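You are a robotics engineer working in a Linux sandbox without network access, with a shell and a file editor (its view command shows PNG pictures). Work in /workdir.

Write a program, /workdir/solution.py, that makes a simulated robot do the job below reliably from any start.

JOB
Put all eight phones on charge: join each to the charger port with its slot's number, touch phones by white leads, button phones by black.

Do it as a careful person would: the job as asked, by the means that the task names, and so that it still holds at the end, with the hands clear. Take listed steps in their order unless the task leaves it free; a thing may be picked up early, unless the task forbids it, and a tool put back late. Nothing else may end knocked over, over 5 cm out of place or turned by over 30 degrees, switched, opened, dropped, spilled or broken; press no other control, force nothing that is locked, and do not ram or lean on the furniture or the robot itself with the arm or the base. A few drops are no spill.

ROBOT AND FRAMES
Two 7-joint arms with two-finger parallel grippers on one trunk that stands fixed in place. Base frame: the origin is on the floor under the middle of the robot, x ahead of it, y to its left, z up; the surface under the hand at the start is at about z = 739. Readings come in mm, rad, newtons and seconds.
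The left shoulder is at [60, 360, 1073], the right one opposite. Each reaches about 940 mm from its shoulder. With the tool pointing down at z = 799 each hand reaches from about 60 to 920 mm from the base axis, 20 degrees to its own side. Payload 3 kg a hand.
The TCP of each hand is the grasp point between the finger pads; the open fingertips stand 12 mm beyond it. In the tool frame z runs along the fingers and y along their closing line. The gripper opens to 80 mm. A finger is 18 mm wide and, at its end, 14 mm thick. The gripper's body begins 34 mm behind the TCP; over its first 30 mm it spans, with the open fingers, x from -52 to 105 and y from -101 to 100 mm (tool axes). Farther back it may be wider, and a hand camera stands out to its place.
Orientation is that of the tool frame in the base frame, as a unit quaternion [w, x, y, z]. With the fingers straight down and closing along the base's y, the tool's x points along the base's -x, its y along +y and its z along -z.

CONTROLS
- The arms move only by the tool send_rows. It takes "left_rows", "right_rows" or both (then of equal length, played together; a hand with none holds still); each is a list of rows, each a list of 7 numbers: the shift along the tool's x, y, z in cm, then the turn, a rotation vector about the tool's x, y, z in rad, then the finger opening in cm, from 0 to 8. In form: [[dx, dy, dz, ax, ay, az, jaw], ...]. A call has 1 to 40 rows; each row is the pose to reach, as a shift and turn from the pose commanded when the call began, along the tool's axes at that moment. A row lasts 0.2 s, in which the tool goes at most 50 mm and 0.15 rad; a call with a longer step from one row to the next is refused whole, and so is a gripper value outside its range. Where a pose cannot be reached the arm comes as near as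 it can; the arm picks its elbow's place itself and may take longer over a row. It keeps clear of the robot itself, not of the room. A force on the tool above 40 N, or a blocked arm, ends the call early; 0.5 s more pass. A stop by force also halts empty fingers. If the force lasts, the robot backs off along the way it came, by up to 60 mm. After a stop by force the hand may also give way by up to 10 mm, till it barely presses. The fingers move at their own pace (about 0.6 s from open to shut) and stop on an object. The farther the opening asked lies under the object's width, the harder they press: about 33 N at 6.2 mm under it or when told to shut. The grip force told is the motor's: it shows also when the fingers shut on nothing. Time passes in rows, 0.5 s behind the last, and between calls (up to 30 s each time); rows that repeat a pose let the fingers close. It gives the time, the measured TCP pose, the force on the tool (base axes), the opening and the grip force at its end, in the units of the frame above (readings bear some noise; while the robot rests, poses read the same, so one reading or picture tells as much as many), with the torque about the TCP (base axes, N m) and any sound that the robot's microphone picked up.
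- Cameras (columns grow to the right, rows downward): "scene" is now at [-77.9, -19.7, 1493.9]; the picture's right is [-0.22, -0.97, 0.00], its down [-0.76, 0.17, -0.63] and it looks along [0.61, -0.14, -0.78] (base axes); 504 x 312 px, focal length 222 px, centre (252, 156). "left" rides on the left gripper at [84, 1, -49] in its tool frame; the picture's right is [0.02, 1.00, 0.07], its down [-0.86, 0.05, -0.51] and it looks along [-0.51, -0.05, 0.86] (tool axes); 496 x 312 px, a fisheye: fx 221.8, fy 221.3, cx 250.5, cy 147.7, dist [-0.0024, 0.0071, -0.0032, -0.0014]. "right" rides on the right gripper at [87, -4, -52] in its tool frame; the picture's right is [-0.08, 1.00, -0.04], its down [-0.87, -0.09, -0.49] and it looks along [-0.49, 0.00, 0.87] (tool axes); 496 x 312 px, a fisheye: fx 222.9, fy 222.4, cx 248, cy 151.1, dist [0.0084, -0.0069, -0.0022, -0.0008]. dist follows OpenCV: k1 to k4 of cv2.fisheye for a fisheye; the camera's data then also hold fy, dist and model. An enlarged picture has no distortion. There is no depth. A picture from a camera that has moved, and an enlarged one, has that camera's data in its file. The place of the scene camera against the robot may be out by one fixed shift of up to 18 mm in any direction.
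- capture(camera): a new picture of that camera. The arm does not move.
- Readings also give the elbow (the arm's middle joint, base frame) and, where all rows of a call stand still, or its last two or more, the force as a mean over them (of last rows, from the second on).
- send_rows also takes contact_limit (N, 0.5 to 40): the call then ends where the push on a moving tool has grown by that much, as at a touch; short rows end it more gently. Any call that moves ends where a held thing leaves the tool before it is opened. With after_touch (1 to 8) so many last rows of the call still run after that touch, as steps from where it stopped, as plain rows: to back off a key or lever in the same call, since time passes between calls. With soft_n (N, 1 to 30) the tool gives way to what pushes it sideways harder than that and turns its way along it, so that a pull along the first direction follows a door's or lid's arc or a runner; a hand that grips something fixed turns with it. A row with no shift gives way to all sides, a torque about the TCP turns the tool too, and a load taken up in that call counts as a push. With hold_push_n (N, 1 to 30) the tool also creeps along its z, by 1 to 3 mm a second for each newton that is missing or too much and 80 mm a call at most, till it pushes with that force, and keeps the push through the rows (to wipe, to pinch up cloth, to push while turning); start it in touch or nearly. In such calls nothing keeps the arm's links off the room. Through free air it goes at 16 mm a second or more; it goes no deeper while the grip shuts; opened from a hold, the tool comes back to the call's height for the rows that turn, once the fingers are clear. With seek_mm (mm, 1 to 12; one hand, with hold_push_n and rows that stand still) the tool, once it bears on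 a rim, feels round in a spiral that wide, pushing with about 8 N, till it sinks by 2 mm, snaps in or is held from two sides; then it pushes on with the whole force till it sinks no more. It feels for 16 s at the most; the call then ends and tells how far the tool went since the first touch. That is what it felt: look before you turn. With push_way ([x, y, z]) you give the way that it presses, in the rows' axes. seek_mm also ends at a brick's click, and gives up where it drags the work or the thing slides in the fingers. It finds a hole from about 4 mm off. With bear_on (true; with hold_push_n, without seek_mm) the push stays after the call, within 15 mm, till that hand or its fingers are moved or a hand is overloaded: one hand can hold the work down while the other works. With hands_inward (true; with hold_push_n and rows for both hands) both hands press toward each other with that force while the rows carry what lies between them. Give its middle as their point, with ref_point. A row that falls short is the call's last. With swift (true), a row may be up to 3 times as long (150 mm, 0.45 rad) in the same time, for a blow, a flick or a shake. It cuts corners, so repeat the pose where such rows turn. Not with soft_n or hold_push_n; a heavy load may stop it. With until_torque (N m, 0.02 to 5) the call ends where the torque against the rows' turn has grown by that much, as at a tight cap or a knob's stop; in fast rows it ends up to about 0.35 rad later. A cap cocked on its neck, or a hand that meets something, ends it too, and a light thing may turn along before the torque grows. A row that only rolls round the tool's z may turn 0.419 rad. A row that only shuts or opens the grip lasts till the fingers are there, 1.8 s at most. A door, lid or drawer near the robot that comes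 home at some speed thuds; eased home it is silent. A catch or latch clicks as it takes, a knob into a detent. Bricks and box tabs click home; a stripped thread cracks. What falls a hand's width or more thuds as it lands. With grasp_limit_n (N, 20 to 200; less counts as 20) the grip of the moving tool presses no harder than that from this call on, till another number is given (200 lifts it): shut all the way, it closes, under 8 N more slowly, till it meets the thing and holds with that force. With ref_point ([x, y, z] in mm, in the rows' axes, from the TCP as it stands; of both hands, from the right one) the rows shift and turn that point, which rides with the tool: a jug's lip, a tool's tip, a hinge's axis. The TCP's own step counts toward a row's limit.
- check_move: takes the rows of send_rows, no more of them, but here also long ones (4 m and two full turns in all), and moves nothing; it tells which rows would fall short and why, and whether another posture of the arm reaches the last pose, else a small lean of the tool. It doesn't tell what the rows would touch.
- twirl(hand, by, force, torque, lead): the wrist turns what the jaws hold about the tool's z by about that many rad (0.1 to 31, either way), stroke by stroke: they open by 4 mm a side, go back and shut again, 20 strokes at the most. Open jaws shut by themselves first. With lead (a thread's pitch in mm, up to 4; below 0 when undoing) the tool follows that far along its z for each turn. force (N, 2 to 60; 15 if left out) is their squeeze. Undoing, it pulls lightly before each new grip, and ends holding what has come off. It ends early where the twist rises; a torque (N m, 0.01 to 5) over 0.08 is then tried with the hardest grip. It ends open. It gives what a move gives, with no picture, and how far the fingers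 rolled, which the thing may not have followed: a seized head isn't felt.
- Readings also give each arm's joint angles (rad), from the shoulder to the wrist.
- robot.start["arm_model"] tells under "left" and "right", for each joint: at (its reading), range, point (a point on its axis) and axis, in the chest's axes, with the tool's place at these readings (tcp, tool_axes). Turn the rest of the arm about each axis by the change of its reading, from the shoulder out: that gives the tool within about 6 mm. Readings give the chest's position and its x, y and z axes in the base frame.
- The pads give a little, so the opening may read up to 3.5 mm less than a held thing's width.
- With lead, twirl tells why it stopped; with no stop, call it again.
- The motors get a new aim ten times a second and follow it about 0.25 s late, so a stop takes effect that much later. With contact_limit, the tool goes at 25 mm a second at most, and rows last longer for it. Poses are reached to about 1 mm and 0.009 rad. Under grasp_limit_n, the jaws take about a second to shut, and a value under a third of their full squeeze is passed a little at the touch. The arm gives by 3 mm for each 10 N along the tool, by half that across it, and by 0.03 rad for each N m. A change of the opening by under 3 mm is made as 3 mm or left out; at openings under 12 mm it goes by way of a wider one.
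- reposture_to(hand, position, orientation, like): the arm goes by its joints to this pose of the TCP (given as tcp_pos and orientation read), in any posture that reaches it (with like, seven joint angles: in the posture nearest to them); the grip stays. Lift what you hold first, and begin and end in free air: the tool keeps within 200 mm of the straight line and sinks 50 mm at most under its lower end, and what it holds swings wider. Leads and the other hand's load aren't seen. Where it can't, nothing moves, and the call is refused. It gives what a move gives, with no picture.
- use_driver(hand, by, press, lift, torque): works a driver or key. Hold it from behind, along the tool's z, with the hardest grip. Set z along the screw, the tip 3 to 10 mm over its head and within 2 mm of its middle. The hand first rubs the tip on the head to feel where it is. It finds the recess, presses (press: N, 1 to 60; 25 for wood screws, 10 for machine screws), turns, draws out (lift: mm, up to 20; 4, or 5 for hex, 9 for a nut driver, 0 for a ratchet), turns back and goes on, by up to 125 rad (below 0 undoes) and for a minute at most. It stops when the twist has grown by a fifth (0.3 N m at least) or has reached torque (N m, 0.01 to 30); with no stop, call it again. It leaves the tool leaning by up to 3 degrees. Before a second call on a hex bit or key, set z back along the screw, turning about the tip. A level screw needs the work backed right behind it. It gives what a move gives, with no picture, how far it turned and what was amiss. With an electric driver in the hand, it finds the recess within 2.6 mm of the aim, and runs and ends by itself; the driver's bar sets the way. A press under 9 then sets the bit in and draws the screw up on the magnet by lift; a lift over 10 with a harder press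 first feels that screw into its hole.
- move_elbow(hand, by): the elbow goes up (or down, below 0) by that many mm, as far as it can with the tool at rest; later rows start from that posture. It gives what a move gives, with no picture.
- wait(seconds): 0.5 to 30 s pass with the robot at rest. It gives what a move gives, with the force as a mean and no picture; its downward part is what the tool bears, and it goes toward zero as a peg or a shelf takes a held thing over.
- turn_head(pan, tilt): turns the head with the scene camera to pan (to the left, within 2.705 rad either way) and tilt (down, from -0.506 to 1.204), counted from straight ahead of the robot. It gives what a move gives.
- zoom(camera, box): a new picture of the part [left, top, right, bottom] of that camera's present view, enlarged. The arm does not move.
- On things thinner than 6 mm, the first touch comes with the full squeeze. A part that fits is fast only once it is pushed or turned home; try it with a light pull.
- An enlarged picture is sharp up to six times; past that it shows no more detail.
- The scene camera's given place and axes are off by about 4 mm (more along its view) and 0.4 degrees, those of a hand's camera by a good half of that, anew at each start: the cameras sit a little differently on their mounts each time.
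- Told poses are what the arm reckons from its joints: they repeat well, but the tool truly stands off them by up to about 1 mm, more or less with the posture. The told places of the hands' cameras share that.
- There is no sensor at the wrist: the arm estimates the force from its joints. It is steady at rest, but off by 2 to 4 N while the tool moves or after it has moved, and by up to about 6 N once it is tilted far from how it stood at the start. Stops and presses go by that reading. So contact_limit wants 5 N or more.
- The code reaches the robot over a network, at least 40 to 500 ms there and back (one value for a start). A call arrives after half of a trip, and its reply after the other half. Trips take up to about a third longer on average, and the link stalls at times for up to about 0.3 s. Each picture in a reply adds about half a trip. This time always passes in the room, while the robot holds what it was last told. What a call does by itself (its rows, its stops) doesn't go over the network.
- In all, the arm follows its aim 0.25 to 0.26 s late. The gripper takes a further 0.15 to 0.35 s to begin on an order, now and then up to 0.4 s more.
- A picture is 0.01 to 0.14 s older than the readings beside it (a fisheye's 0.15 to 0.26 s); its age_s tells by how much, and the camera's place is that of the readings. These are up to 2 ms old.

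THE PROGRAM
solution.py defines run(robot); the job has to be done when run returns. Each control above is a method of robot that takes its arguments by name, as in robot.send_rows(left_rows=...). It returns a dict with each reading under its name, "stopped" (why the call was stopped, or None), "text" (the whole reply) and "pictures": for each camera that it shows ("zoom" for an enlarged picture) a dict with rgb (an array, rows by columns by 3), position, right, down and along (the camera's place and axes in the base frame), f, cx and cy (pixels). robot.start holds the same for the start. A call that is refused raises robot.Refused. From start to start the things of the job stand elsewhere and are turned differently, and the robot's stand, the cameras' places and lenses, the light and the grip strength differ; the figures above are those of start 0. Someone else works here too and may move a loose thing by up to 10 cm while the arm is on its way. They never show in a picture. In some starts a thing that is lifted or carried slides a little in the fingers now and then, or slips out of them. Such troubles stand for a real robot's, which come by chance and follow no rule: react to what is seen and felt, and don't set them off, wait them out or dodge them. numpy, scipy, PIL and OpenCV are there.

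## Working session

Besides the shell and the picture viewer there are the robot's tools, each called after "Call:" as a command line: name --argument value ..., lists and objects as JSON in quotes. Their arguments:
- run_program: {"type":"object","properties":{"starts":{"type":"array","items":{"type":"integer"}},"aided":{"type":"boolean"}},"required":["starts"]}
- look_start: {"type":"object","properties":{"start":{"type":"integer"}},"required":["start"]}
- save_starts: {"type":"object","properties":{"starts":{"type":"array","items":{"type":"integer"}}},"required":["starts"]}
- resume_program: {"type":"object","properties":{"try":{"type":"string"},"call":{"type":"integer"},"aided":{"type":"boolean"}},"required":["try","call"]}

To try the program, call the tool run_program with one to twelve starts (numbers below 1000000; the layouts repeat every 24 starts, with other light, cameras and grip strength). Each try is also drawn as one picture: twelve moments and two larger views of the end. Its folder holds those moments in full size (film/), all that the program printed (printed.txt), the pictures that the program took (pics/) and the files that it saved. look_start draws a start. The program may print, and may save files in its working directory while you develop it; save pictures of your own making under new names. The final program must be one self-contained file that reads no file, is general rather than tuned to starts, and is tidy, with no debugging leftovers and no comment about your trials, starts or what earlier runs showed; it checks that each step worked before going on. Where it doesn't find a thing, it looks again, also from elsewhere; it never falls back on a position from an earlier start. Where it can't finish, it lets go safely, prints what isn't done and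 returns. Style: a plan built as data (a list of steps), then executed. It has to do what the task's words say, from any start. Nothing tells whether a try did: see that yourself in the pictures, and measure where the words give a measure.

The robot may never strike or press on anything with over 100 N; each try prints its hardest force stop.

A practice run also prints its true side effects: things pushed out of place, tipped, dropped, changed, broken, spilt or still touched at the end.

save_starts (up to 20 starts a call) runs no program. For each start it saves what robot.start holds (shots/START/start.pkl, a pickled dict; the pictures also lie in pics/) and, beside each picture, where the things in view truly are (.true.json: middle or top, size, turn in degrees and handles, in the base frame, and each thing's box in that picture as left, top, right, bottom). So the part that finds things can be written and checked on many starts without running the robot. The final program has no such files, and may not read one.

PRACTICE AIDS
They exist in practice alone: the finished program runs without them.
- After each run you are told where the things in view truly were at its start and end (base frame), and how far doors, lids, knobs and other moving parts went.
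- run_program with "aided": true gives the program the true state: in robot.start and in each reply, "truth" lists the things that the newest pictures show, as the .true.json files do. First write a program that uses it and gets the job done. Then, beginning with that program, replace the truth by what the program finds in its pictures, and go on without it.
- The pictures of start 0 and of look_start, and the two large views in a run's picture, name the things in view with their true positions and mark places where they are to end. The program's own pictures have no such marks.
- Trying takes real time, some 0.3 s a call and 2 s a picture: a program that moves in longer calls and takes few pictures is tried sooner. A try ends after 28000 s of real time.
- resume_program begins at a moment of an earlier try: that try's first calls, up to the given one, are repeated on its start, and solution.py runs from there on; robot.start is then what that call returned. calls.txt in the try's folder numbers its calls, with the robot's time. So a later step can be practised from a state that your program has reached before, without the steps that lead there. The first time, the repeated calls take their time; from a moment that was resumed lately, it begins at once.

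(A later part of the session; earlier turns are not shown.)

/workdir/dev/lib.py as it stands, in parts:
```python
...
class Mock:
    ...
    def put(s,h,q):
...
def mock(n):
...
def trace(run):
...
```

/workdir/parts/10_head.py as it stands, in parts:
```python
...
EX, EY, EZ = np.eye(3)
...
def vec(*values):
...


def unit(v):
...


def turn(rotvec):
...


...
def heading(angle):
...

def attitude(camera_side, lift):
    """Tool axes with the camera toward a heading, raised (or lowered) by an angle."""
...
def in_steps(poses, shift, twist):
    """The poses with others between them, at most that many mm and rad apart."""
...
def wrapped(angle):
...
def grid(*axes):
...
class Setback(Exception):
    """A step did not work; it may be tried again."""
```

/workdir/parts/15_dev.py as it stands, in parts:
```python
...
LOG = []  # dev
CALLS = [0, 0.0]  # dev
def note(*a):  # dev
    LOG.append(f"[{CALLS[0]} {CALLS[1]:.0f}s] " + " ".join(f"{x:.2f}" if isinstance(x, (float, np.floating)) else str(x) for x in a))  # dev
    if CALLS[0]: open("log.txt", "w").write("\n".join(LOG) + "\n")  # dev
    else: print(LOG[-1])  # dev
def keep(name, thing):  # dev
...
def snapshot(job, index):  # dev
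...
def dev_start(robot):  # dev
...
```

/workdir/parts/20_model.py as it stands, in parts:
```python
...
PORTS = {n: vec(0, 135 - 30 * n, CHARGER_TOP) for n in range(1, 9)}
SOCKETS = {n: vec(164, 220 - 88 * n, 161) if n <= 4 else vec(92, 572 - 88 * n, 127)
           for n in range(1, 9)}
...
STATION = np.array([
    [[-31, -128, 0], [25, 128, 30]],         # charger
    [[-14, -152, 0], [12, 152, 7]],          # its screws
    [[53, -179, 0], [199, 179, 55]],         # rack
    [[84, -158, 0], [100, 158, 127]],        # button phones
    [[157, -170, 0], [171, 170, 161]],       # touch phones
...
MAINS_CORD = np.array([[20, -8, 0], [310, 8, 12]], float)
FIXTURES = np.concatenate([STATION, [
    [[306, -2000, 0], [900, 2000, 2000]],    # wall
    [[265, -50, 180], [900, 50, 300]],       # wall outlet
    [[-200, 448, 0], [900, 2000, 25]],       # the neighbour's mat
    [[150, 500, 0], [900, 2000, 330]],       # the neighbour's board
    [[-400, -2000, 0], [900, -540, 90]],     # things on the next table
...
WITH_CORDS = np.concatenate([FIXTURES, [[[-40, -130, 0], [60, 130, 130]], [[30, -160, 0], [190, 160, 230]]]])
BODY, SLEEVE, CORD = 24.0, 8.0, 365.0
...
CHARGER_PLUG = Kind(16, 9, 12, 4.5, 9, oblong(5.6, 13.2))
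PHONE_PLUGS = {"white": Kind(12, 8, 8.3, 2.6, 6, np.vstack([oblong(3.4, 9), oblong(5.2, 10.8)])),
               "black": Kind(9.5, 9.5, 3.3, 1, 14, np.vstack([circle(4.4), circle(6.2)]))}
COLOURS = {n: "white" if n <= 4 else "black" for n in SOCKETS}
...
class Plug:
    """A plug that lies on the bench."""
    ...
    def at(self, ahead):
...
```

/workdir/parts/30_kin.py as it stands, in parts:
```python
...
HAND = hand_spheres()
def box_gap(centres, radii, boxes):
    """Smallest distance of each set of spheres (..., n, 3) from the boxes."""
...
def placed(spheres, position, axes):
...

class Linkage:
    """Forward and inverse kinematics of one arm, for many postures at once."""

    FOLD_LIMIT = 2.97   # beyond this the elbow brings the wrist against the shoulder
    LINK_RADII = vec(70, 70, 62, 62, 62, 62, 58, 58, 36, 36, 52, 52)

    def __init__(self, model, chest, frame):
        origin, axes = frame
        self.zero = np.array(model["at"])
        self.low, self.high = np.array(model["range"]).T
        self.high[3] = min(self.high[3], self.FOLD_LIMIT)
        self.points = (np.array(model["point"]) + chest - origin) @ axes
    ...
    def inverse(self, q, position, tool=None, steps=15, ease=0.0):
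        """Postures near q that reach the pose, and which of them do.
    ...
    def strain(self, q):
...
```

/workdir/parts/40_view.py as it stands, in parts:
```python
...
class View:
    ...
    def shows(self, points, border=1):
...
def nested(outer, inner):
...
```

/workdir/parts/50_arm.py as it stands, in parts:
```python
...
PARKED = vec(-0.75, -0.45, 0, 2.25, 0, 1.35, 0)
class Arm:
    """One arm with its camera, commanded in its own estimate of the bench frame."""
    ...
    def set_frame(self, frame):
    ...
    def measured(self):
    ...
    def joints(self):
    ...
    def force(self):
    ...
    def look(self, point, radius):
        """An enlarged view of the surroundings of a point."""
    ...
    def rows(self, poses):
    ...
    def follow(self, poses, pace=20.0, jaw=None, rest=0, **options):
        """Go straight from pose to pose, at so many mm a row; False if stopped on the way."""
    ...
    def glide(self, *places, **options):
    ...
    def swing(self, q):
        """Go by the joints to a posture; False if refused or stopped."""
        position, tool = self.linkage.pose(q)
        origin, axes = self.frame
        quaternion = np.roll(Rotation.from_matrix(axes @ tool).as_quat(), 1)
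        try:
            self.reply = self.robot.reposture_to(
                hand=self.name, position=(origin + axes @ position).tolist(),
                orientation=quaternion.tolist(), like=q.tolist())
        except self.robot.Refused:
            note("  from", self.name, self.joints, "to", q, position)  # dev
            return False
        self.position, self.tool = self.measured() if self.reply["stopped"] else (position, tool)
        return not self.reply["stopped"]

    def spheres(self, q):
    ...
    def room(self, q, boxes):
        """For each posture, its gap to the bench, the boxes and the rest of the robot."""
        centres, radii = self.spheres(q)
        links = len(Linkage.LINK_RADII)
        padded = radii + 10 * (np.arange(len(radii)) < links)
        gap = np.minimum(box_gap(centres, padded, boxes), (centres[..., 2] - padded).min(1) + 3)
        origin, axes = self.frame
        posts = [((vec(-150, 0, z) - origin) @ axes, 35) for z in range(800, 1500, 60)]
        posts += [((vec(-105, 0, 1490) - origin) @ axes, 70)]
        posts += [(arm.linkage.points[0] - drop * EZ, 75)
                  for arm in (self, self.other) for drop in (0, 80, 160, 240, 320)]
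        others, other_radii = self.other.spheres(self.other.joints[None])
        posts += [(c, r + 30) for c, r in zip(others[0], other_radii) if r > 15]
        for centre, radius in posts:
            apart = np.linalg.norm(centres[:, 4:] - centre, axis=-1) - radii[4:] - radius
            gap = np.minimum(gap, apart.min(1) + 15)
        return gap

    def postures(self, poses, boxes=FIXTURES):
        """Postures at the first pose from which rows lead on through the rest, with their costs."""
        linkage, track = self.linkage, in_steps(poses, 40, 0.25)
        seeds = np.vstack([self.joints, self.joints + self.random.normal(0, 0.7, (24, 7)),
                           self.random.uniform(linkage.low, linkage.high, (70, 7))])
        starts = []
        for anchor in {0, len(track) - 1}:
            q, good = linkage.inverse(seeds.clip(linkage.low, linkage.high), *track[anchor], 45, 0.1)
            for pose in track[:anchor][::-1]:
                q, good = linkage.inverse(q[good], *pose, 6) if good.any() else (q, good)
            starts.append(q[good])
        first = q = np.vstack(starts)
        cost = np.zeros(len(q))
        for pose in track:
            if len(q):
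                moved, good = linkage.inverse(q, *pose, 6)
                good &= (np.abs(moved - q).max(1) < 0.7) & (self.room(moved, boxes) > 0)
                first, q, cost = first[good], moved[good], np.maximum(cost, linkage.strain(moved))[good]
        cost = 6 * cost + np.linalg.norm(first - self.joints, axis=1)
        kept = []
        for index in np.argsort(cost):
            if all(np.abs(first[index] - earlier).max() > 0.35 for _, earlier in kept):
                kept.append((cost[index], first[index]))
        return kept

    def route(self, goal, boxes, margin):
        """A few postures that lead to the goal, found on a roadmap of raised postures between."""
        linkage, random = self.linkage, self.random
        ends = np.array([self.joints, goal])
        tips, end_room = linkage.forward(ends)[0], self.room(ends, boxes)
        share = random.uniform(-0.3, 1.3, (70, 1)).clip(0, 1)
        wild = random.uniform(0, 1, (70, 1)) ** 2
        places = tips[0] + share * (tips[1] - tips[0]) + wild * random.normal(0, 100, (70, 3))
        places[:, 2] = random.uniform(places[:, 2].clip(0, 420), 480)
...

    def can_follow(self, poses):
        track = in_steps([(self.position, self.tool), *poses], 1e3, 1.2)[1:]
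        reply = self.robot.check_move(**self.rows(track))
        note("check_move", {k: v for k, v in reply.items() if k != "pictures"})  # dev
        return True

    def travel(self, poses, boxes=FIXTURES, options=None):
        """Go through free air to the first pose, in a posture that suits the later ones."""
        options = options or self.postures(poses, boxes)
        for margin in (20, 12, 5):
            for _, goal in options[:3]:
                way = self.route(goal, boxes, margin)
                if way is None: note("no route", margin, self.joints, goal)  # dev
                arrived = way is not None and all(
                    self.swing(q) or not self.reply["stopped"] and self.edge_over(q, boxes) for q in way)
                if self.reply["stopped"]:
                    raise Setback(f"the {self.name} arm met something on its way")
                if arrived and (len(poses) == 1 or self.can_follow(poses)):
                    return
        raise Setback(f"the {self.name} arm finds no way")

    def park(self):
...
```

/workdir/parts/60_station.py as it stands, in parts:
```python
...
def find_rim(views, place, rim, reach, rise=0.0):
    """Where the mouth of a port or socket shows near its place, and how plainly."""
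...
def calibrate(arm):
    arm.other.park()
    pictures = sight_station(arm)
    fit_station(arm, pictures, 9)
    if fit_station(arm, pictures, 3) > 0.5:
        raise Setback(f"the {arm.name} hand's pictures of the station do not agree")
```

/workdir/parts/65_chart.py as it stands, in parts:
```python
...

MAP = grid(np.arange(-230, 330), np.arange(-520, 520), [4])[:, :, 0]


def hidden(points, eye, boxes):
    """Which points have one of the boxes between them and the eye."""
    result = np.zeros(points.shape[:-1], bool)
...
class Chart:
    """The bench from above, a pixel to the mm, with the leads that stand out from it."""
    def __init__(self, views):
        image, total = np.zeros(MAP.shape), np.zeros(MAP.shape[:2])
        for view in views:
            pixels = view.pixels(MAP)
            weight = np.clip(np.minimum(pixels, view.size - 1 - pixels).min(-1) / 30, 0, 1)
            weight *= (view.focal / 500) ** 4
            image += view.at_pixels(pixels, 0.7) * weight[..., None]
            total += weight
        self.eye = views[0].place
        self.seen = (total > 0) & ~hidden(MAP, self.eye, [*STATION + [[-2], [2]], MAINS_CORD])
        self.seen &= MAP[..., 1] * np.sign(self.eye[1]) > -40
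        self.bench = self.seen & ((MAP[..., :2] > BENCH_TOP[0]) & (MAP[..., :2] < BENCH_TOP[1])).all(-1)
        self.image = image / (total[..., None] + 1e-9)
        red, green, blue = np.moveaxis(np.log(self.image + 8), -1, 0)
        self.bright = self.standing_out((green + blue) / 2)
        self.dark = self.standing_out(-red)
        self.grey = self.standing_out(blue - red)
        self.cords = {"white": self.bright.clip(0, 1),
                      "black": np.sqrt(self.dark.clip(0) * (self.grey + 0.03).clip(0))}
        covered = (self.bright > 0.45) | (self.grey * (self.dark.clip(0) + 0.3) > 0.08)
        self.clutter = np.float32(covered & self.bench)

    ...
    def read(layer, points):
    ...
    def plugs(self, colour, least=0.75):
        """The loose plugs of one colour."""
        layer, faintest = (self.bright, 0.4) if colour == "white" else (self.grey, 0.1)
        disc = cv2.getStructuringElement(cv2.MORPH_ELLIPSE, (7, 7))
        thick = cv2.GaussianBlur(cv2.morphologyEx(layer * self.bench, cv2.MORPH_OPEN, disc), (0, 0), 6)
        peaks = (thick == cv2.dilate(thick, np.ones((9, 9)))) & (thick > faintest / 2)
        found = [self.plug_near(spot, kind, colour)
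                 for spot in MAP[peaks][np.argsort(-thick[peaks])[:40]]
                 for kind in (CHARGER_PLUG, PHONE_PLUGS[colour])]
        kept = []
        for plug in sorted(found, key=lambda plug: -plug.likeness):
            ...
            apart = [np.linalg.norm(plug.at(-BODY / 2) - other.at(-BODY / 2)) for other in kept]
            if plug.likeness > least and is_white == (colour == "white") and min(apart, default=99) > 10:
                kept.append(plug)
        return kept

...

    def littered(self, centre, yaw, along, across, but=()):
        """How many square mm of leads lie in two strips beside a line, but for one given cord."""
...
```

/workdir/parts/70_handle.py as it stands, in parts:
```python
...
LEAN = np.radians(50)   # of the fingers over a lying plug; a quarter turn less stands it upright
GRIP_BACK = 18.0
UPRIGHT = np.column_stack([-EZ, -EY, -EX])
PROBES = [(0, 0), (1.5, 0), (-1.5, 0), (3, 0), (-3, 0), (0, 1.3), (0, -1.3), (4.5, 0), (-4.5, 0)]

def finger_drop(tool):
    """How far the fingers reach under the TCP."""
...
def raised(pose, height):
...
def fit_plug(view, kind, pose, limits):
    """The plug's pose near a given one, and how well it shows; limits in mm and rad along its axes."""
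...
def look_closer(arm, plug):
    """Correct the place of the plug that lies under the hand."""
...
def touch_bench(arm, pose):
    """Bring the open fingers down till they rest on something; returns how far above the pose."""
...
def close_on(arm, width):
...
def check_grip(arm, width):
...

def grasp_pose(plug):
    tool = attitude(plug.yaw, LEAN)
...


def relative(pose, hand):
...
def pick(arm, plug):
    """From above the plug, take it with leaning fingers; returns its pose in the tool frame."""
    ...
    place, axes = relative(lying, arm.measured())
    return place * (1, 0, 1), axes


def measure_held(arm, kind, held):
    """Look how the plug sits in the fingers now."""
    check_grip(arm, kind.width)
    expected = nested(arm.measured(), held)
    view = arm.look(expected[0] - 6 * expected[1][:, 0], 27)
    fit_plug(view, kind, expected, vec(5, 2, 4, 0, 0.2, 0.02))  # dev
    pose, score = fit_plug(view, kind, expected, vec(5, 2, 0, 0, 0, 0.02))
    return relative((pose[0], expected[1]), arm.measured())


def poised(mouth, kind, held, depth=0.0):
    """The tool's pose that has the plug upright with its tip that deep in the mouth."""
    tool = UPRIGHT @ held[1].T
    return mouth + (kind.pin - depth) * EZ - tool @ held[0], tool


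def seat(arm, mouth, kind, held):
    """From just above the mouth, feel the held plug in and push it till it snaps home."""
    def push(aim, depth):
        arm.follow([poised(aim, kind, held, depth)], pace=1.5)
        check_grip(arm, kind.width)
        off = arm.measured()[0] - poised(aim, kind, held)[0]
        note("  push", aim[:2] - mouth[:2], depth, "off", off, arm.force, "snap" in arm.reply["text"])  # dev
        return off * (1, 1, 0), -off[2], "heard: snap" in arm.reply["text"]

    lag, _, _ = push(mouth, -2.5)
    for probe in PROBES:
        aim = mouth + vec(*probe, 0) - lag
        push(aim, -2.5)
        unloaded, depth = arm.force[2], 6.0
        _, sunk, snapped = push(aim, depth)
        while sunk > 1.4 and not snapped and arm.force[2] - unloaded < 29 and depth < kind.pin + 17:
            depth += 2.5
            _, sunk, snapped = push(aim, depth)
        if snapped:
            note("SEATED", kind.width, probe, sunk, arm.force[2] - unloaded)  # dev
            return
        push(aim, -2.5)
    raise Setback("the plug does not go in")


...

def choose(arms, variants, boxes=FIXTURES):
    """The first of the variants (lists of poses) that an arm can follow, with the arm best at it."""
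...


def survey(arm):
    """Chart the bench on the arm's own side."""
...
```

View /workdir/pics/a.png

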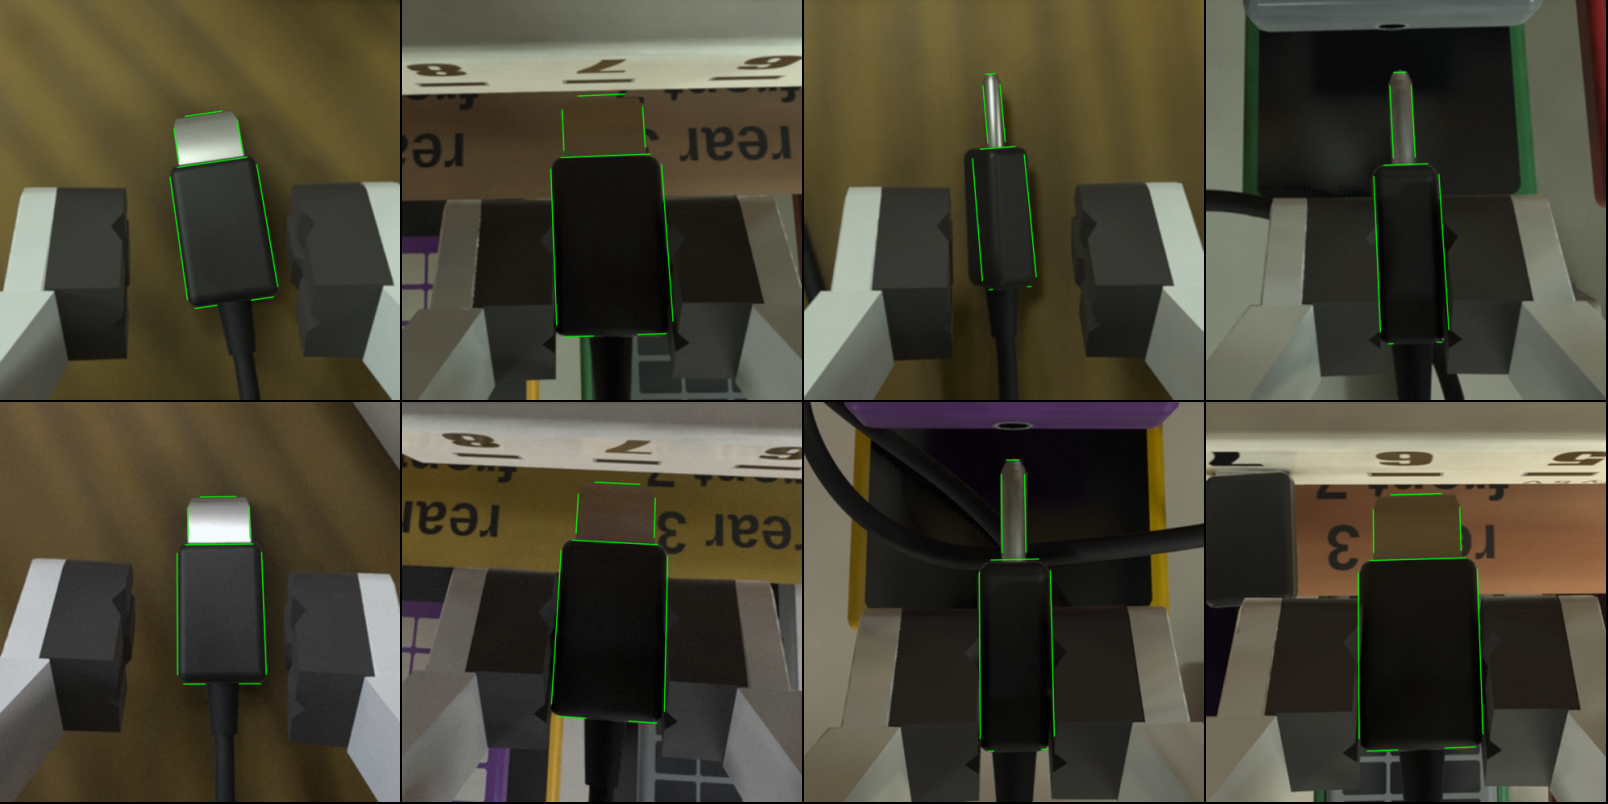

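```bash
cd /workdir && python - <<'EOF'
p='/workdir/parts/30_kin.py'; s=open(p).read()
s=s.replace('FOLD_LIMIT = 2.97 ','FOLD_LIMIT = 2.92 ')
open(p,'w').write(s)

p='/workdir/parts/50_arm.py'; s=open(p).read()
i=s.index('    def postures(self'); j=s.index('    def route(self')
s=s[:i]+'''    def strains(self, q, track, boxes):
        """How hard rows along the track would be from each posture; endless if they would fail."""
        worst = np.zeros(len(q))
        for pose in track if len(q) else ():
            was, (q, good) = q, self.linkage.inverse(q, *pose, 6)
            good &= (np.abs(q - was).max(1) < 0.7) & (self.room(q, boxes) > 0)
            worst = np.maximum(worst, np.where(good, self.linkage.strain(q), np.inf))
            if np.isinf(worst).all():
                break
        return worst

    def postures(self, poses, boxes=FIXTURES):
        """Postures at the first pose from which rows lead on through the rest, with their costs."""
        linkage, track = self.linkage, in_steps(poses, 40, 0.25)
        if min(hand_gap(pose, boxes) for pose in track) <= 0:
            return []
        seeds = np.vstack([self.joints, self.joints + self.random.normal(0, 0.7, (24, 7)),
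                           self.random.uniform(linkage.low, linkage.high, (70, 7))])
        starts = []
        for anchor in {0, len(track) - 1}:
            q, good = linkage.inverse(seeds.clip(linkage.low, linkage.high), *track[anchor], 45, 0.1)
            for pose in track[:anchor][::-1]:
                q, good = linkage.inverse(q[good], *pose, 6) if good.any() else (q, good)
            starts.append(q[good])
        starts = np.vstack(starts)
        cost = 8 * self.strains(starts, track, boxes) + np.linalg.norm(starts - self.joints, axis=1)
        kept = []
        for index in np.argsort(cost)[:np.isfinite(cost).sum()]:
            if all(np.abs(starts[index] - earlier).max() > 0.35 for _, earlier in kept):
                kept.append((cost[index], starts[index]))
        return kept

'''+s[j:]
i=s.index('    def can_follow(self'); j=s.index('    def travel(self')
s=s[:i]+'''    def can_follow(self, poses):
        if np.isinf(self.strains(self.joints[None], in_steps(poses, 40, 0.25), FIXTURES)[0]):
            note("CANNOT follow from", self.joints)  # dev
            return False
        reply = self.robot.check_move(**self.rows(in_steps(poses, 1000, 0.6)))
        if "every row" not in reply["text"]: note("CANNOT", reply["text"])  # dev
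        return "fall short" not in reply["text"]

'''+s[j:]
s=s.replace('''        others, other_radii = self.other.spheres(self.other.joints[None])
''','''        others, other_radii = self.other.spheres(PARKED[None])
''')
s=s.replace('''        """For each posture, its gap to the bench, the boxes and the rest of the robot."""''','''        """For each posture, its gap to the bench, the boxes, the trunk and the other arm, parked."""''')
s=s.replace('''        options = options or self.postures(poses, boxes)
        for margin''','''        self.other.park()
        options = options or self.postures(poses, boxes)
        for margin''')
s=s.replace('''                if self.reply["stopped"]:
                    raise Setback(f"the {self.name} arm met''','''                if way is not None and self.reply["stopped"]:
                    raise Setback(f"the {self.name} arm met''')
s=s.replace('''            note("  from", self.name, self.joints, "to", q, position)  # dev
''','''            note("  from", self.name, self.joints, "to", q, position)  # dev
            self.reply = {**self.reply, "stopped": None}
''')
open(p,'w').write(s)

p='/workdir/parts/30_kin.py'; s=open(p).read()
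s=s.replace('''class Linkage:''','''def hand_gap(pose, boxes=FIXTURES):
    return box_gap(placed(HAND, *pose), HAND[:, 3], boxes)


class Linkage:''')
open(p,'w').write(s)

p='/workdir/parts/60_station.py'; s=open(p).read()
s=s.replace('''    arm.other.park()
''','')
open(p,'w').write(s)

p='/workdir/parts/65_chart.py'; s=open(p).read()
s=s.replace('''        self.seen = (total > 0) & ~hidden(MAP, self.eye, [*STATION + [[-2], [2]], MAINS_CORD])''',
'''        screens = [*STATION + [[-2], [2]], *STATION[3:] + (BODY + SLEEVE) * EZ, MAINS_CORD]
        self.seen = (total > 0) & ~hidden(MAP, self.eye, screens)''')
s=s.replace('''            if plug.likeness > least and is_white == (colour == "white") and min(apart, default=99) > 10:
''','''            whole = self.read(np.float32(self.seen), plug.at(vec(3, -12, -27)[:, None])).min() > 0.5
            if plug.likeness > least and whole and is_white == (colour == "white") and min(apart, default=99) > 10:
''')
s=s.replace('''    def littered(self''','''    def cord(self, plug):
        """Points along a plug and its cord."""
        return np.vstack([plug.at(vec(5, -5, -15, -25)[:, None]), self.trace(plug)[0]])

    def partner(self, plug, ends):
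        """The end that the cord from a charger plug leads to, if it shows."""
        scores = {end: self.trace(plug, end)[1] for end in ends}
        note("partners", plug.place[:2].round(), [round(float(t), 2) for t in scores.values()])  # dev
        return max((end for end in ends if scores[end] > 0.7), key=scores.get, default=None)

    def littered(self''')
s=s.rstrip('\n')+'''


def survey(arm, stand):
    """Chart the bench on the arm's own side."""
    arm.travel([(stand * (1, arm.side, 1), attitude(arm.side * np.pi / 2, 0.2))], WITH_CORDS)
    tiles = [(50, 200, 340), (-75, 90, 165), (-75, 340, 165), (180, 340, 165), (200, 120, 165)]
    chart = Chart([arm.look(vec(x, arm.side * y, 0), radius) for x, y, radius in tiles])
    cv2.imwrite(f"chart{CALLS[0]:04d}.png", chart.image[::-1, ::-1, ::-1].astype(np.uint8))  # dev
    return chart


'''
s=s.replace('''[:, :, 0]


def hidden''','''[:, :, 0]
OVER_LANE, OVER_SIDE, OVER_BACK = vec(0, 215, 390), vec(110, 230, 390), vec(185, 90, 410)


def hidden''',1)
open(p,'w').write(s)

p='/workdir/parts/70_handle.py'; s=open(p).read()
s=s[:s.index('def survey(arm)')]
i=s.index('def measure_held'); j=s.index('def choose(')
s=s[:i]+'''def measure_held(arm, kind, held):
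    """Look how the plug sits in the fingers now."""
    check_grip(arm, kind.width)
    expected = nested(arm.measured(), held)
    view = arm.look(expected[0] - (BODY - kind.pin) / 2 * expected[1][:, 0], 24)
    fit_plug(view, kind, expected, vec(5, 2, 4, 0, 0.2, 0.02))  # dev
    pose, score = fit_plug(view, kind, expected, vec(5, 2, 0, 0, 0, 0.02))
    return relative((pose[0], expected[1]), arm.measured())


def poised(mouth, kind, held, depth=0.0):
    """The tool's pose that has the plug upright with its tip that deep in the mouth."""
    tool = UPRIGHT @ held[1].T
    return mouth + (kind.pin - depth) * EZ - tool @ held[0], tool


def push_on(arm, unloaded, most, travel):
    """Push down step by step, with at most that force; True once the plug snaps home."""
    for _ in range(int(travel / 2.5)):
        if "heard: snap" in arm.reply["text"] or arm.force[2] - unloaded > most:
            break
        if not arm.glide(arm.position - 2.5 * EZ, pace=1.5):
            break
        note("  push", arm.measured()[0] - arm.position, arm.measured()[0][2], arm.force, arm.opening)  # dev
    return "heard: snap" in arm.reply["text"]


def seat(arm, mouth, kind, held):
    """From just above the mouth, feel the held plug in and push it till it snaps home."""
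    arm.follow([poised(mouth, kind, held, -2.5)], pace=2)
    lag = (arm.measured()[0] - arm.position) * (1, 1, 0)
    for probe in PROBES:
        aim = mouth + vec(*probe, 0) - lag
        arm.follow([poised(aim, kind, held, -2.5)], pace=2)
        unloaded = arm.force[2]
        arm.follow([poised(aim, kind, held, 6)], pace=1.5)
        sunk = poised(aim, kind, held)[0][2] - arm.measured()[0][2]
        note("  probe", probe, sunk, arm.force)  # dev
        if sunk > 1.4 and push_on(arm, unloaded, PUSH, kind.pin + 12):
            note("SEATED", kind.width, probe, poised(aim, kind, held)[0][2] - arm.measured()[0][2], arm.force[2] - unloaded)  # dev
            return
        arm.glide(vec(*arm.position[:2], arm.measured()[0][2]), pace=3)
        held = measure_held(arm, kind, held)
        sunk = poised(aim, kind, held)[0][2] - arm.measured()[0][2]
        note("  no snap, sunk", sunk)  # dev
        if sunk > 0.55 * kind.pin:
            return press_home(arm, mouth + (kind.pin - sunk + BODY) * EZ - lag, kind)
        arm.follow([poised(aim, kind, held, -2.5 - sunk)], pace=2)
        if arm.position[2] - finger_drop(arm.tool) < mouth[2] + 2.5 + sunk + 0.6 * kind.pin:
            break
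    raise Setback("the plug does not go in")


def press_home(arm, back, kind):
    """Press on the back of a plug that stands part of the way in."""
    note("PRESS HOME", back)  # dev
    arm.glide(arm.position + 0.7 * EY, jaw=kind.width + 2.6, rest=2)
    above = back + vec(-0.8, 0, finger_drop(arm.tool) + 2)
    arm.glide(vec(*arm.position[:2], above[2]), above, pace=5)
    arm.glide(jaw=6.2, rest=3)
    snapped = push_on(arm, arm.force[2], 31, kind.pin + 14)
    arm.glide(above, pace=5)
    if not snapped:
        raise Setback("the plug does not snap home")


def let_go(arm, kind):
    """Open the fingers a little and draw them off the seated plug, away from its neighbour."""
    arm.glide(arm.measured()[0])
    arm.glide(arm.position + 0.7 * EY, jaw=kind.width + 2.6, rest=2)
    arm.glide(arm.position + vec(-16, 0, 2), pace=8)


def back_out(arm, poses):
    """Go back along the poses and let go where the lead was taken."""
    track = in_steps(poses[1:-1], 10, 0.1)
    here = np.argmin([np.linalg.norm(place - arm.position) for place, _ in track])
    holding = arm.jaw == 0 and arm.opening > 1.5
    note("BACK OUT", here, holding)  # dev
    lowest = poses[1][0][2] + (3 if holding else 50)
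    way = [pose for pose in track[here::-1] if pose[0][2] > lowest]
    if way:
        arm.follow([*way[::2], way[-1]])
    arm.glide(jaw=max(arm.opening + 8, 24), rest=2)
    arm.glide(vec(*arm.position[:2], max(arm.position[2], 110)))


'''+s[j:]
s=s.replace('GRIP_BACK = 18.0\n','GRIP_BACK = 18.0\nPUSH = 27.0\n')
s=s.replace('''    return place * (1, 0, 1), axes
''','''    measure_held(arm, plug.kind, (place * (1, 0, 1), axes))  # dev
    return place * (1, 0, 1), axes
''')
open(p,'w').write(s)
EOF
cat > parts/80_job.py <<'EOF'
# ---------------------------------------------------------------- moving a lead on the bench

LANE_END = 405.0
SPRING = 0.6   # by this angle the bend in a lead's middle turns its plugs off the line between them


@dataclass
class Hold:
    """A place to take a lead, so far behind a plug; yaw is the way toward that plug's tip."""
    behind: float
    centre: np.ndarray
    yaw: float
    width: float
    camera_side: float
    lift: float
    litter: float

    def pose(self, centre, turned=0.0):
        tool = attitude(self.camera_side + turned, self.lift)
        return vec(*(centre - 5 * tool[:, 2])[:2], finger_drop(tool)), tool


def holds_on(chart, plug, cord):
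    """The places where the hand has room to take the lead, the best first."""
    holds, cord = [], cord[4:]
    for flip, lift in ((0, 0), (np.pi, 0), (0, LEAN), (np.pi, -0.3)):
        half = plug.kind.width / 2
        litter = chart.littered(plug.at(-11), plug.yaw, (-10, 11), (half + 3.5, half + 19))
        holds.append(Hold(0, plug.at(-11), plug.yaw, 2 * half, plug.yaw + flip, lift, litter))
    for i in range(4, 60, 3):
        yaw = np.arctan2(*(cord[i - 2] - cord[i + 2])[1::-1])
        if chart.read(chart.clutter, cord[i - 2:i + 3]).min() > 0.5:
            for skew in (0, 0.5, -0.5):
                litter = chart.littered(cord[i], yaw + skew, (-10, 11), (6 + 10 * abs(skew), 26))
                holds += [Hold(21 + 4 * i, cord[i], yaw + skew, 3.2, yaw + skew + flip, 0, litter)
                          for flip in (0, np.pi) if litter < 10]
    roomy = [hold for hold in holds if hand_gap(hold.pose(hold.centre)) > 5]
    return sorted(roomy, key=lambda hold: hold.behind + min(hold.litter, 50))


def clear_spot(chart, cord, spots, wanted):
    """The spot, near the one wanted, that has the least of other leads around it."""
    return min(spots, key=lambda spot: np.linalg.norm(spot - wanted) + 0.6 * chart.littered(
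        spot, np.pi / 2, (-25, 26), (0.5, 36), cord))


def lane_spots(xs, ys, lane):
    return grid(xs, lane * np.array(ys), [0]).reshape(-1, 3)


def laid_plug(spot, lane, curl):
    """How a charger plug comes to lie that is put down on a spot; curl is the side its lead bends to."""
    yaw = curl * SPRING - lane * np.pi / 2
    return Plug(CHARGER_PLUG, "", spot + 15 * heading(yaw) + CHARGER_PLUG.thick / 2 * EZ, yaw, 1.0)


def laying_out(hold, lane, far_end, spot, yaw):
    """Ways to lift a lead clear and lay it along a lane, the held end toward the charger."""
    start, height = hold.pose(hold.centre), 440 - min(hold.behind, 160)
    above = vec(min(start[0][0], 180), np.sign(start[0][1]) * max(abs(start[0][1]), 280), height)
    hang = vec(far_end[0], far_end[1] - 70 * lane, height)
    corners = [vec(-90, -200 * lane, height + 30), vec(-90, 200 * lane, height + 30)] * int(above[1] * lane < 0)
    behind_rack = start[0][0] > 150 and abs(start[0][1]) < 280
    least = wrapped(yaw - hold.yaw)
    for tilt in (0, 0.35, 0.7):
        for turned in (least, least - np.copysign(2 * np.pi, least))[:1 + (abs(least) > 2)]:
            leaning = turn(EX * lane * tilt)
            tools = [leaning @ attitude(hold.camera_side + share * turned, 0) for share in (0, 0.5, 1)]
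            end = hold.pose(spot + lane * min(hold.behind, 60) * EY, turned)
            yield [raised(start, 110), start, raised(start, 200 if behind_rack else 50),
                   (above, attitude(hold.camera_side, 0)), *[(corner, tools[0]) for corner in corners],
                   (((corners or [above])[-1] + hang) / 2, tools[1]), (hang, tools[2]),
                   (hang - 75 * EZ, tools[2]), raised(end, 50), end]


def shifting(hold, lane, spot):
    """Ways to lay the free end of a plugged lead on a spot in the lane, pointing outward."""
    start = hold.pose(hold.centre)
    turned = wrapped(lane * np.pi / 2 - hold.yaw)
    end = hold.pose(spot - lane * hold.behind * EY, turned)
    yield [raised(start, 110), start, raised(start, 70),
           ((start[0] + end[0]) / 2 + 80 * EZ, attitude(hold.camera_side + turned / 2, 0)),
           raised(end, 50), end]


def move_lead(arms, plug, holds, ways):
    """Take the lead at the first hold that an arm can manage, and put it down another way."""
    for hold in holds[:16]:
        choice = choose(arms, ways(hold))
        if choice:
            break
    else:
        raise Setback("no hand has room to take the lead")
    arm, poses, options = choice
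    note("move_lead", arm.name, plug.colour, plug.kind.width, plug.place, np.degrees(plug.yaw), "hold", hold.behind, hold.lift, hold.litter, "to", poses[-1][0])  # dev
    arm.travel(poses, WITH_CORDS, options)
    try:
        arm.follow([raised(poses[1], 30)], jaw=hold.width + (8 if hold.behind == 0 else 17))
        if hold.behind == 0:
            look_closer(arm, plug)
            hold.centre = plug.at(-11)
        grasp = hold.pose(hold.centre)
        rise = max(touch_bench(arm, grasp) + 0.7, 4.5 if hold.litter >= 10 else -9)
        arm.follow([raised(grasp, rise)])
        close_on(arm, hold.width)
        carry(arm, poses[2:-3], hold.width, pace=25, rest=3)
        carry(arm, [*poses[-3:-1], raised(poses[-1], 14)], hold.width)
    except Setback:
        back_out(arm, poses)
        raise
    arm.follow([raised(poses[-1], rise + 2)], pace=5)
    arm.glide(jaw=hold.width + 12, rest=2)
    arm.glide(arm.position + 100 * EZ, pace=30)


def lay_out(arms, chart, plug, lane):
    """Lay a loose lead open along a lane; returns where its plug was put."""
    cord = chart.cord(plug)
    curl = np.sign((cord[-1] - plug.place) @ heading(plug.yaw + np.pi / 2))
    far_end = clear_spot(chart, cord, lane_spots(np.arange(-120, -29, 15), [LANE_END], lane),
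                         vec(-70, lane * LANE_END, 0))
    spots = [spot for spot in lane_spots(np.arange(-135, -64, 10), [120, 140, 160, 180], lane)
             if hand_gap(grasp_pose(laid_plug(spot, lane, curl))) > 14]
    spot = clear_spot(chart, cord, spots, vec(-70, lane * 130, 0))
    note("lay_out", curl, spot, far_end)  # dev
    move_lead(arms, plug, holds_on(chart, plug, cord),
              lambda hold: laying_out(hold, lane, far_end, spot, -lane * np.pi / 2))
    return spot


def shift_end(arms, chart, plug, lane, port):
    """Put the free end of a plugged lead where leaning fingers can take it."""
    cord, reach = chart.cord(plug), min(lane * port[1] + 320, 380)
    spots = lane_spots(np.arange(-130, -9, 10), reach - vec(0, 25, 50, 75), lane)
    outward = [Plug(plug.kind, plug.colour, spot, lane * np.pi / 2, 1.0) for spot in spots]
    roomy = [end.place for end in outward if hand_gap(grasp_pose(end)) > 10]
    spot = clear_spot(chart, cord[:40], roomy, vec(-60, lane * reach, 0))
    move_lead(arms, plug, holds_on(chart, plug, cord), lambda hold: shifting(hold, lane, spot))


# ---------------------------------------------------------------- plugging in

# Where the plug's tip passes, counted from the mouth, and how much straighter the hand stands there.
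TO_PORT = [(vec(-40, 12, 55), 0.35), (vec(-40, 2.5, 8), 0.14)]
TO_SOCKET = [(vec(-25, 0, 45), 0.44), (vec(-4, 0, 8), 0.0)]


def straightened(pose, shift, angle):
    return pose[0] + shift, turn(EY * angle) @ pose[1]


def carrying(plug, mouth):
    """The poses that take a lying plug and bring it upright into the mouth."""
    grasp = grasp_pose(plug)
    end = poised(mouth, plug.kind, relative((plug.place, turn(EZ * plug.yaw)), grasp))
    entry, near = [straightened(end, *stop) for stop in (TO_PORT if plug.kind is CHARGER_PLUG else TO_SOCKET)]
    middle = vec(min(entry[0][0] - 25, -20), (grasp[0][1] + entry[0][1]) / 2, entry[0][2])
    halfway = attitude(plug.yaw + wrapped(np.pi - plug.yaw) / 2, 0)
    return [raised(grasp, 100), grasp, raised(grasp, 60), (middle, halfway), entry, near,
            raised(end, -plug.kind.pin)]


def plug_in(arm, plug, poses, mouth):
    """From above the plug, take it along the poses and seat it; returns the pose that held it there."""
    kind, views = plug.kind, []
    try:
        held = pick(arm, plug)
        for part in (poses[2:5], poses[5:6]):
            carry(arm, part, kind.width)
            views.append(arm.look(mouth, 20))
        held = measure_held(arm, kind, held)
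        found, score = find_rim(views, mouth, kind.rim, 3.5, 3.5)
        note("mouth", arm.name, views[0].picture["call"], found - mouth, score, arm.joints)  # dev
        keep(f"mouth{views[0].picture['call']}", (*views, mouth, kind.width))  # dev
        mouth = found if score > 0.42 else mouth
        if kind is CHARGER_PLUG:
            level = poised(mouth, kind, held, -2)
            carry(arm, [straightened(level, vec(-40, 2.5, 0), 0.14), straightened(level, 2.5 * EY, 0)],
                  kind.width, pace=6)
        seat(arm, mouth, kind, held)
    except Setback:
        back_out(arm, poses)
        raise
    let_go(arm, kind)
    arm.look(mouth + 12 * EZ, 40)  # dev
    here = arm.position, arm.tool
    arm.follow([straightened(here, vec(-14, 8, 45), 0.15), straightened(here, vec(-30, 20, 130), 0.5)])
    note("left it", arm.force)  # dev
    return poised(mouth, kind, held, kind.pin)


def unplug(arm, seated, poses):
    """Pull a charger plug from its port and put it back where it was taken."""
    before = straightened(seated, vec(-16, 0.7, 2), 0)
    way = [straightened(before, vec(-30, 20, 130), 0.5), straightened(before, vec(-24, 0, 10), 0.14), before]
    arm.travel([*way, raised(seated, 3), *poses[5:0:-1]], WITH_CORDS, arm.postures([*way, *poses[5:0:-1]]))
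    try:
        arm.follow(way, jaw=CHARGER_PLUG.width + 2.6)
        arm.glide(seated[0] + vec(1.5, 0.7, 0), pace=3)
        arm.glide(seated[0] + vec(1.5, 0, 0))
        close_on(arm, CHARGER_PLUG.width)
        carry(arm, [raised(seated, 22)], CHARGER_PLUG.width, pace=2)
    finally:
        back_out(arm, poses)


# ---------------------------------------------------------------- the job

class Job:
    def __init__(self, robot):
        self.robot = robot
        self.arms = left, right = Arm(robot, "left"), Arm(robot, "right")
        left.other, right.other = right, left
        self.arm_at = {1: left, -1: right}
        self.in_port = {}      # port number: side of the arm, pose and way by which its plug was seated
        self.in_phone = set()
        self.lanes = {}        # port number: side to which its lead was laid
        self.other_ends = []   # where the other leads' phone plugs lay when the last lead was taken

    def clear_view(self):
        for arm in self.arms:
            if not arm.swing(PARKED):
                raise Setback(f"the {arm.name} arm can't be parked")

    def find_station(self):
        find_station(self.robot, self.arms)

    def calibrate(self, side):
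        calibrate(self.arm_at[side])

    def charts(self, colour, sides, stands):
        """Charts from one stand after another, with their charger plugs and phone plugs."""
        for side in sides:
            for stand in stands:
                try:
                    chart = survey(self.arm_at[side], stand)
                except Setback:
                    continue
                plugs = chart.plugs(colour)
                note("plugs", [(p.kind.width, *p.place[:2].round().astype(int).tolist(), round(np.degrees(p.yaw)), round(float(p.likeness), 2)) for p in plugs])  # dev
                yield (chart, [plug for plug in plugs if plug.kind is CHARGER_PLUG],
                       [plug for plug in plugs if plug.kind is not CHARGER_PLUG])

    def reach_for(self, chart, plug, mouth):
        """Bring an arm over a plug that it can take as it lies; returns the arm and its way on."""
        half = plug.kind.width / 2
        litter = chart.littered(plug.at(-GRIP_BACK), plug.yaw, (-5, 12), (half + 3.5, half + 19))
        note("takeable?", plug.kind.width, plug.place, np.degrees(plug.yaw), "litter", litter)  # dev
        choice = litter < 10 and choose(self.arms, [carrying(plug, mouth)])
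        if not choice:
            return None, None
        arm, poses, options = choice
        arm.travel(poses, WITH_CORDS, options)
        return arm, poses

    def loose_lead(self, colour, lane):
        """A chart with a plug of a loose lead, a charger plug if one shows."""
        stands = [OVER_SIDE, OVER_BACK] if colour == "white" else [OVER_LANE, OVER_BACK]
        seen = []
        for chart, chargers, ends in self.charts(colour, (lane, -lane), stands):
            plain = [plug for plug in chargers if plug.likeness > 0.82]
            if plain:
                return chart, min(plain, key=lambda plug: plug.place[0] + 2 * chart.littered(
                    plug.at(-11), plug.yaw, (-10, 11), (11.5, 27)))
            seen += [(chart, plug) for plug in chargers + ends]
        if not seen:
            raise Setback(f"no loose {colour} lead is to be seen")
        return max(seen, key=lambda sighting: sighting[1].likeness)

    def plug_charger(self, number, lane):
        colour, port = COLOURS[number], PORTS[number]
        if not choose(self.arms, [carrying(laid_plug(vec(-85, lane * 140, 0), lane, lane), port)]):
            lane = -lane
        chart, plug = self.loose_lead(colour, lane)
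        for _ in range(3):
            spot = lay_out(self.arms, chart, plug, lane)
            chart, chargers, ends = next(self.charts(colour, [lane], [OVER_LANE, OVER_SIDE]))
            if not chargers:
                break
            plug = min(chargers, key=lambda plug: np.linalg.norm((plug.place - spot) * (2, 1, 1)))
            end = chart.partner(plug, ends)
            if np.linalg.norm(plug.place - spot) > 70 or end and lane * (end.place[1] - port[1]) < 255:
                continue
            arm, poses = self.reach_for(chart, plug, port)
            if arm:
                self.other_ends = [other.place for other in ends if end and other is not end]
                self.in_port[number] = arm.side, plug_in(arm, plug, poses, port), poses
                self.lanes[number] = lane
                return
        raise Setback(f"no {colour} lead could be laid ready")

    def free_end(self, number):
        """A chart with the phone plug of the lead in that port, if it lies on the bench."""
        port, lane = PORTS[number], self.lanes[number]
        for chart, chargers, ends in self.charts(COLOURS[number], (lane, -lane), [OVER_LANE, OVER_SIDE]):
            taken = [chart.partner(plug, ends) for plug in chargers]
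            free = [end for end in ends if end not in taken and np.linalg.norm(end.place - port) < CORD + 30
                    and all(np.linalg.norm(end.place - place) > 12 for place in self.other_ends)]
            merits = {end: end.likeness + 0.06 * unit(end.place - port) @ heading(end.yaw) for end in free}
            if free and max(merits.values()) > 0.8:
                return chart, max(free, key=merits.get)
        return None, None

    def plug_phone(self, number):
        for _ in range(4):
            chart, plug = self.free_end(number)
            if not plug:
                break
            arm, poses = self.reach_for(chart, plug, SOCKETS[number])
            if arm:
                plug_in(arm, plug, poses, arm.sockets[number])
                self.in_phone.add(number)
                return
            shift_end(self.arms, chart, plug, self.lanes[number], PORTS[number])
        side, seated, poses = self.in_port[number]
        note("UNPLUG", number)  # dev
        unplug(self.arm_at[side], seated, poses)
        del self.in_port[number]
        raise Setback("the lead's free end could not be taken")

    def connect(self, number, lane):
        if number not in self.in_port:
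            self.plug_charger(number, lane)
            snapshot(self, self.index)  # dev
        self.plug_phone(number)

    def inspect(self):
        for arm in self.arms:
            for stand in ((vec(0, arm.side * 60, 330), attitude(np.pi, -0.15)), (vec(-90, arm.side * 60, 270), attitude(np.pi, -0.45))):
                try:
                    arm.travel([stand], WITH_CORDS)
                except Setback:
                    continue
                keep(f"inspect{CALLS[0]}", tuple(arm.look(middle, radius) for middle, radius in [(vec(0, 0, 40), 130), (vec(128, 88, 160), 95), (vec(128, -88, 160), 95)]))  # dev

    def withdraw(self):
        for arm in self.arms:
            arm.park()
        self.robot.zoom(camera="scene", box=[190, 90, 314, 190])  # dev


PLAN = [("clear_view",), ("find_station",), ("calibrate", 1), ("calibrate", -1),
        ("connect", 8, -1), ("connect", 7, -1), ("connect", 6, 1), ("connect", 5, 1),
        ("connect", 4, -1), ("connect", 3, -1), ("connect", 2, 1), ("connect", 1, 1),
        ("inspect",), ("withdraw",)]
TRIES = 4


def run(robot):
    robot, job, first = dev_start(robot)  # dev
    for job.index, (name, *arguments) in list(enumerate(PLAN))[first:]:
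        for attempt in range(TRIES):
            note("STEP", name, *arguments)  # dev
            snapshot(job, job.index)  # dev
            try:
                getattr(job, name)(*arguments)
                break
            except Setback as setback:
                note("SETBACK", setback)  # dev
        else:
            print("Not done:", name, *arguments)
            return job.withdraw()
EOF
python - <<'EOF'
p='/workdir/parts/70_handle.py'; s=open(p).read()
s=s.replace('''def grasp_pose(plug):''','''def carry(arm, poses, width, **options):
    if not arm.follow(poses, **options):
        raise Setback("the hand was stopped with the lead")
    if np.linalg.norm(arm.force) > 8: note("FORCE", arm.force)  # dev
    check_grip(arm, width)


def grasp_pose(plug):''')
open(p,'w').write(s)
p='/workdir/parts/15_dev.py'; s=open(p).read()
s=s.replace("    else: print(LOG[-1])  # dev","    elif 'STEP' not in a: print(LOG[-1])  # dev").replace("elif 'STEP' not in a:","elif 'STEP' not in LOG[-1]:")
open(p,'w').write(s)
EOF
cat > /tmp/t.py <<'EOF'
exec(open('/workdir/dev/lib.py').read())
note=lambda *a:None
L,R=mock(3)
e=carrying(laid_plug(vec(-85,-140,0),-1,-1),PORTS[8]); print([ (p.round(),t[:,2].round(2)) for p,t in e[3:]])
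for lane in (1,-1):
  for curl in (1,-1): print(lane,curl,np.degrees(laid_plug(0*EZ,lane,curl).yaw).round(),[tuple(s[:2].astype(int).tolist()) for s in lane_spots(np.arange(-135, -64, 10), [120, 140, 160, 180], lane) if hand_gap(grasp_pose(laid_plug(s, lane, curl))) > 14][-9:])
def c(a,ps,b=FIXTURES):
    o=a.postures(ps,b); return f'{min(a.strains(np.array([q for _,q in o]),in_steps(ps,40,.25),b)):.1f}' if o else ' - '
for x,y,w in ((410,-210,0),(451,-284,.06),(410,-280,0),(427,-154,-.1),(462,3,.12),(531,-160,-.08),(532,-70,.11),(530,-280,0),(410,0,0)):
    for a in (L,R): a.set_frame((vec(x,y,742),turn(EZ*w)))
    t=time.time(); row=f'{x} {y}: '
    for n,lane in ((8,-1),(8,1),(7,-1),(4,-1),(3,-1),(1,1)):
        ps=carrying(laid_plug(vec(-85,lane*140,0),lane,lane),PORTS[n]); row+=f' p{n}{"RL"[lane>0]} {c(L,ps)}/{c(R,ps)}'
    for n,lane in ((8,1),(4,-1),(3,-1),(1,1)):
        k=PHONE_PLUGS[COLOURS[n]]; ps=carrying(Plug(k,'',vec(-58,PORTS[n][1]+lane*310,4),lane*1.75,1),SOCKETS[n]); row+=f' s{n}{"RL"[lane>0]} {c(L,ps)}/{c(R,ps)}'
    row+=' views '+' '.join(c(a,[(st*(1,a.side,1),attitude(a.side*np.pi/2,.2))],WITH_CORDS) for a in (L,R) for st in (OVER_LANE,OVER_BACK))
    print(row,round(time.time()-t))
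EOF
python /tmp/t.py
```

```text
[(array([ -75., -118.,  112.]), array([ 0.,  0., -1.])), (array([-50., -93., 112.]), array([ 0.34,  0.  , -0.94])), (array([ -50., -102.,   65.]), array([ 0.53,  0.  , -0.85])), (array([ -10., -105.,   48.]), array([ 0.64,  0.  , -0.77]))]
1 1 -56.0 [(-85, 160), (-85, 180), (-75, 120), (-75, 140), (-75, 160), (-75, 180), (-65, 140), (-65, 160), (-65, 180)]
1 -1 -124.0 [(-135, 180), (-125, 180), (-115, 180), (-105, 180), (-95, 180), (-85, 180)]
-1 1 124.0 [(-135, -180), (-125, -180), (-115, -180), (-105, -180), (-95, -180), (-85, -180)]
-1 -1 56.0 [(-85, -160), (-85, -180), (-75, -120), (-75, -140), (-75, -160), (-75, -180), (-65, -140), (-65, -160), (-65, -180)]
410 -210:  p8R  - / -  p8L  - / -  p7R  - /1.2 p4R  - / -  p3R  - / -  p1L  - /0.3 s8L  - / -  s4R  - /0.5 s3R 0.2/0.5 s1L 0.1/0.1 views 0.0  -  0.1 0.0 5
451 -284:  p8R  - /0.9 p8L  - /0.9 p7R  - /1.3 p4R  - /0.8 p3R  - /0.8 p1L 0.9/0.4 s8L  - / -  s4R  - /0.2 s3R  - /0.2 s1L 0.0/0.1 views 0.0  -  0.0 0.0 7
410 -280:  p8R  - / -  p8L 1.0/ -  p7R  - / -  p4R  - / -  p3R  - / -  p1L 1.0/0.6 s8L  - / -  s4R  - /0.5 s3R  - /0.5 s1L 0.0/0.1 views 0.0  -  0.1 0.0 5
427 -154:  p8R  - / -  p8L 1.0/0.9 p7R  - / -  p4R  - / -  p3R  - / -  p1L 1.0/0.1 s8L  - / -  s4R 0.1/0.5 s3R 0.0/0.4 s1L 0.1/0.0 views 0.0 0.0 0.1 0.0 7
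462 3:  p8R 0.0/0.8 p8L  - /0.2 p7R 0.1/0.7 p4R 0.1/0.5 p3R 0.1/0.5 p1L  - /0.1 s8L  - / -  s4R 0.0/0.1 s3R 0.0/0.1 s1L 0.3/0.0 views 0.0 0.0 0.0 0.0 10
531 -160:  p8R  - /0.9 p8L 0.3/0.3 p7R  - /0.7 p4R  - /0.7 p3R  - /0.6 p1L 0.3/0.1 s8L  - / -  s4R  - /0.1 s3R 0.2/0.1 s1L 0.0/0.0 views 0.0  -  0.0 0.0 8
532 -70:  p8R  - /0.3 p8L 0.9/0.2 p7R  - /0.3 p4R  - /0.3 p3R  - /0.3 p1L 0.9/0.1 s8L  - / -  s4R 0.1/0.0 s3R 0.0/0.0 s1L 0.1/0.0 views 0.0 0.1 0.0 0.0 9
530 -280:  p8R  - /0.3 p8L  - /0.3 p7R  - /0.3 p4R  - /0.3 p3R  - /0.3 p1L 0.5/0.2 s8L  - / -  s4R  - /0.1 s3R  - /0.1 s1L 0.0/0.1 views 0.0  -  0.0 0.0 8
410 0:  p8R 0.1/ -  p8L  - /0.3 p7R 0.1/ -  p4R 0.1/ -  p3R 0.2/ -  p1L  - /0.1 s8L  - / -  s4R 0.0/0.3 s3R 0.0/0.2 s1L 0.4/0.1 views 0.0 0.0 0.0 0.0 9
```

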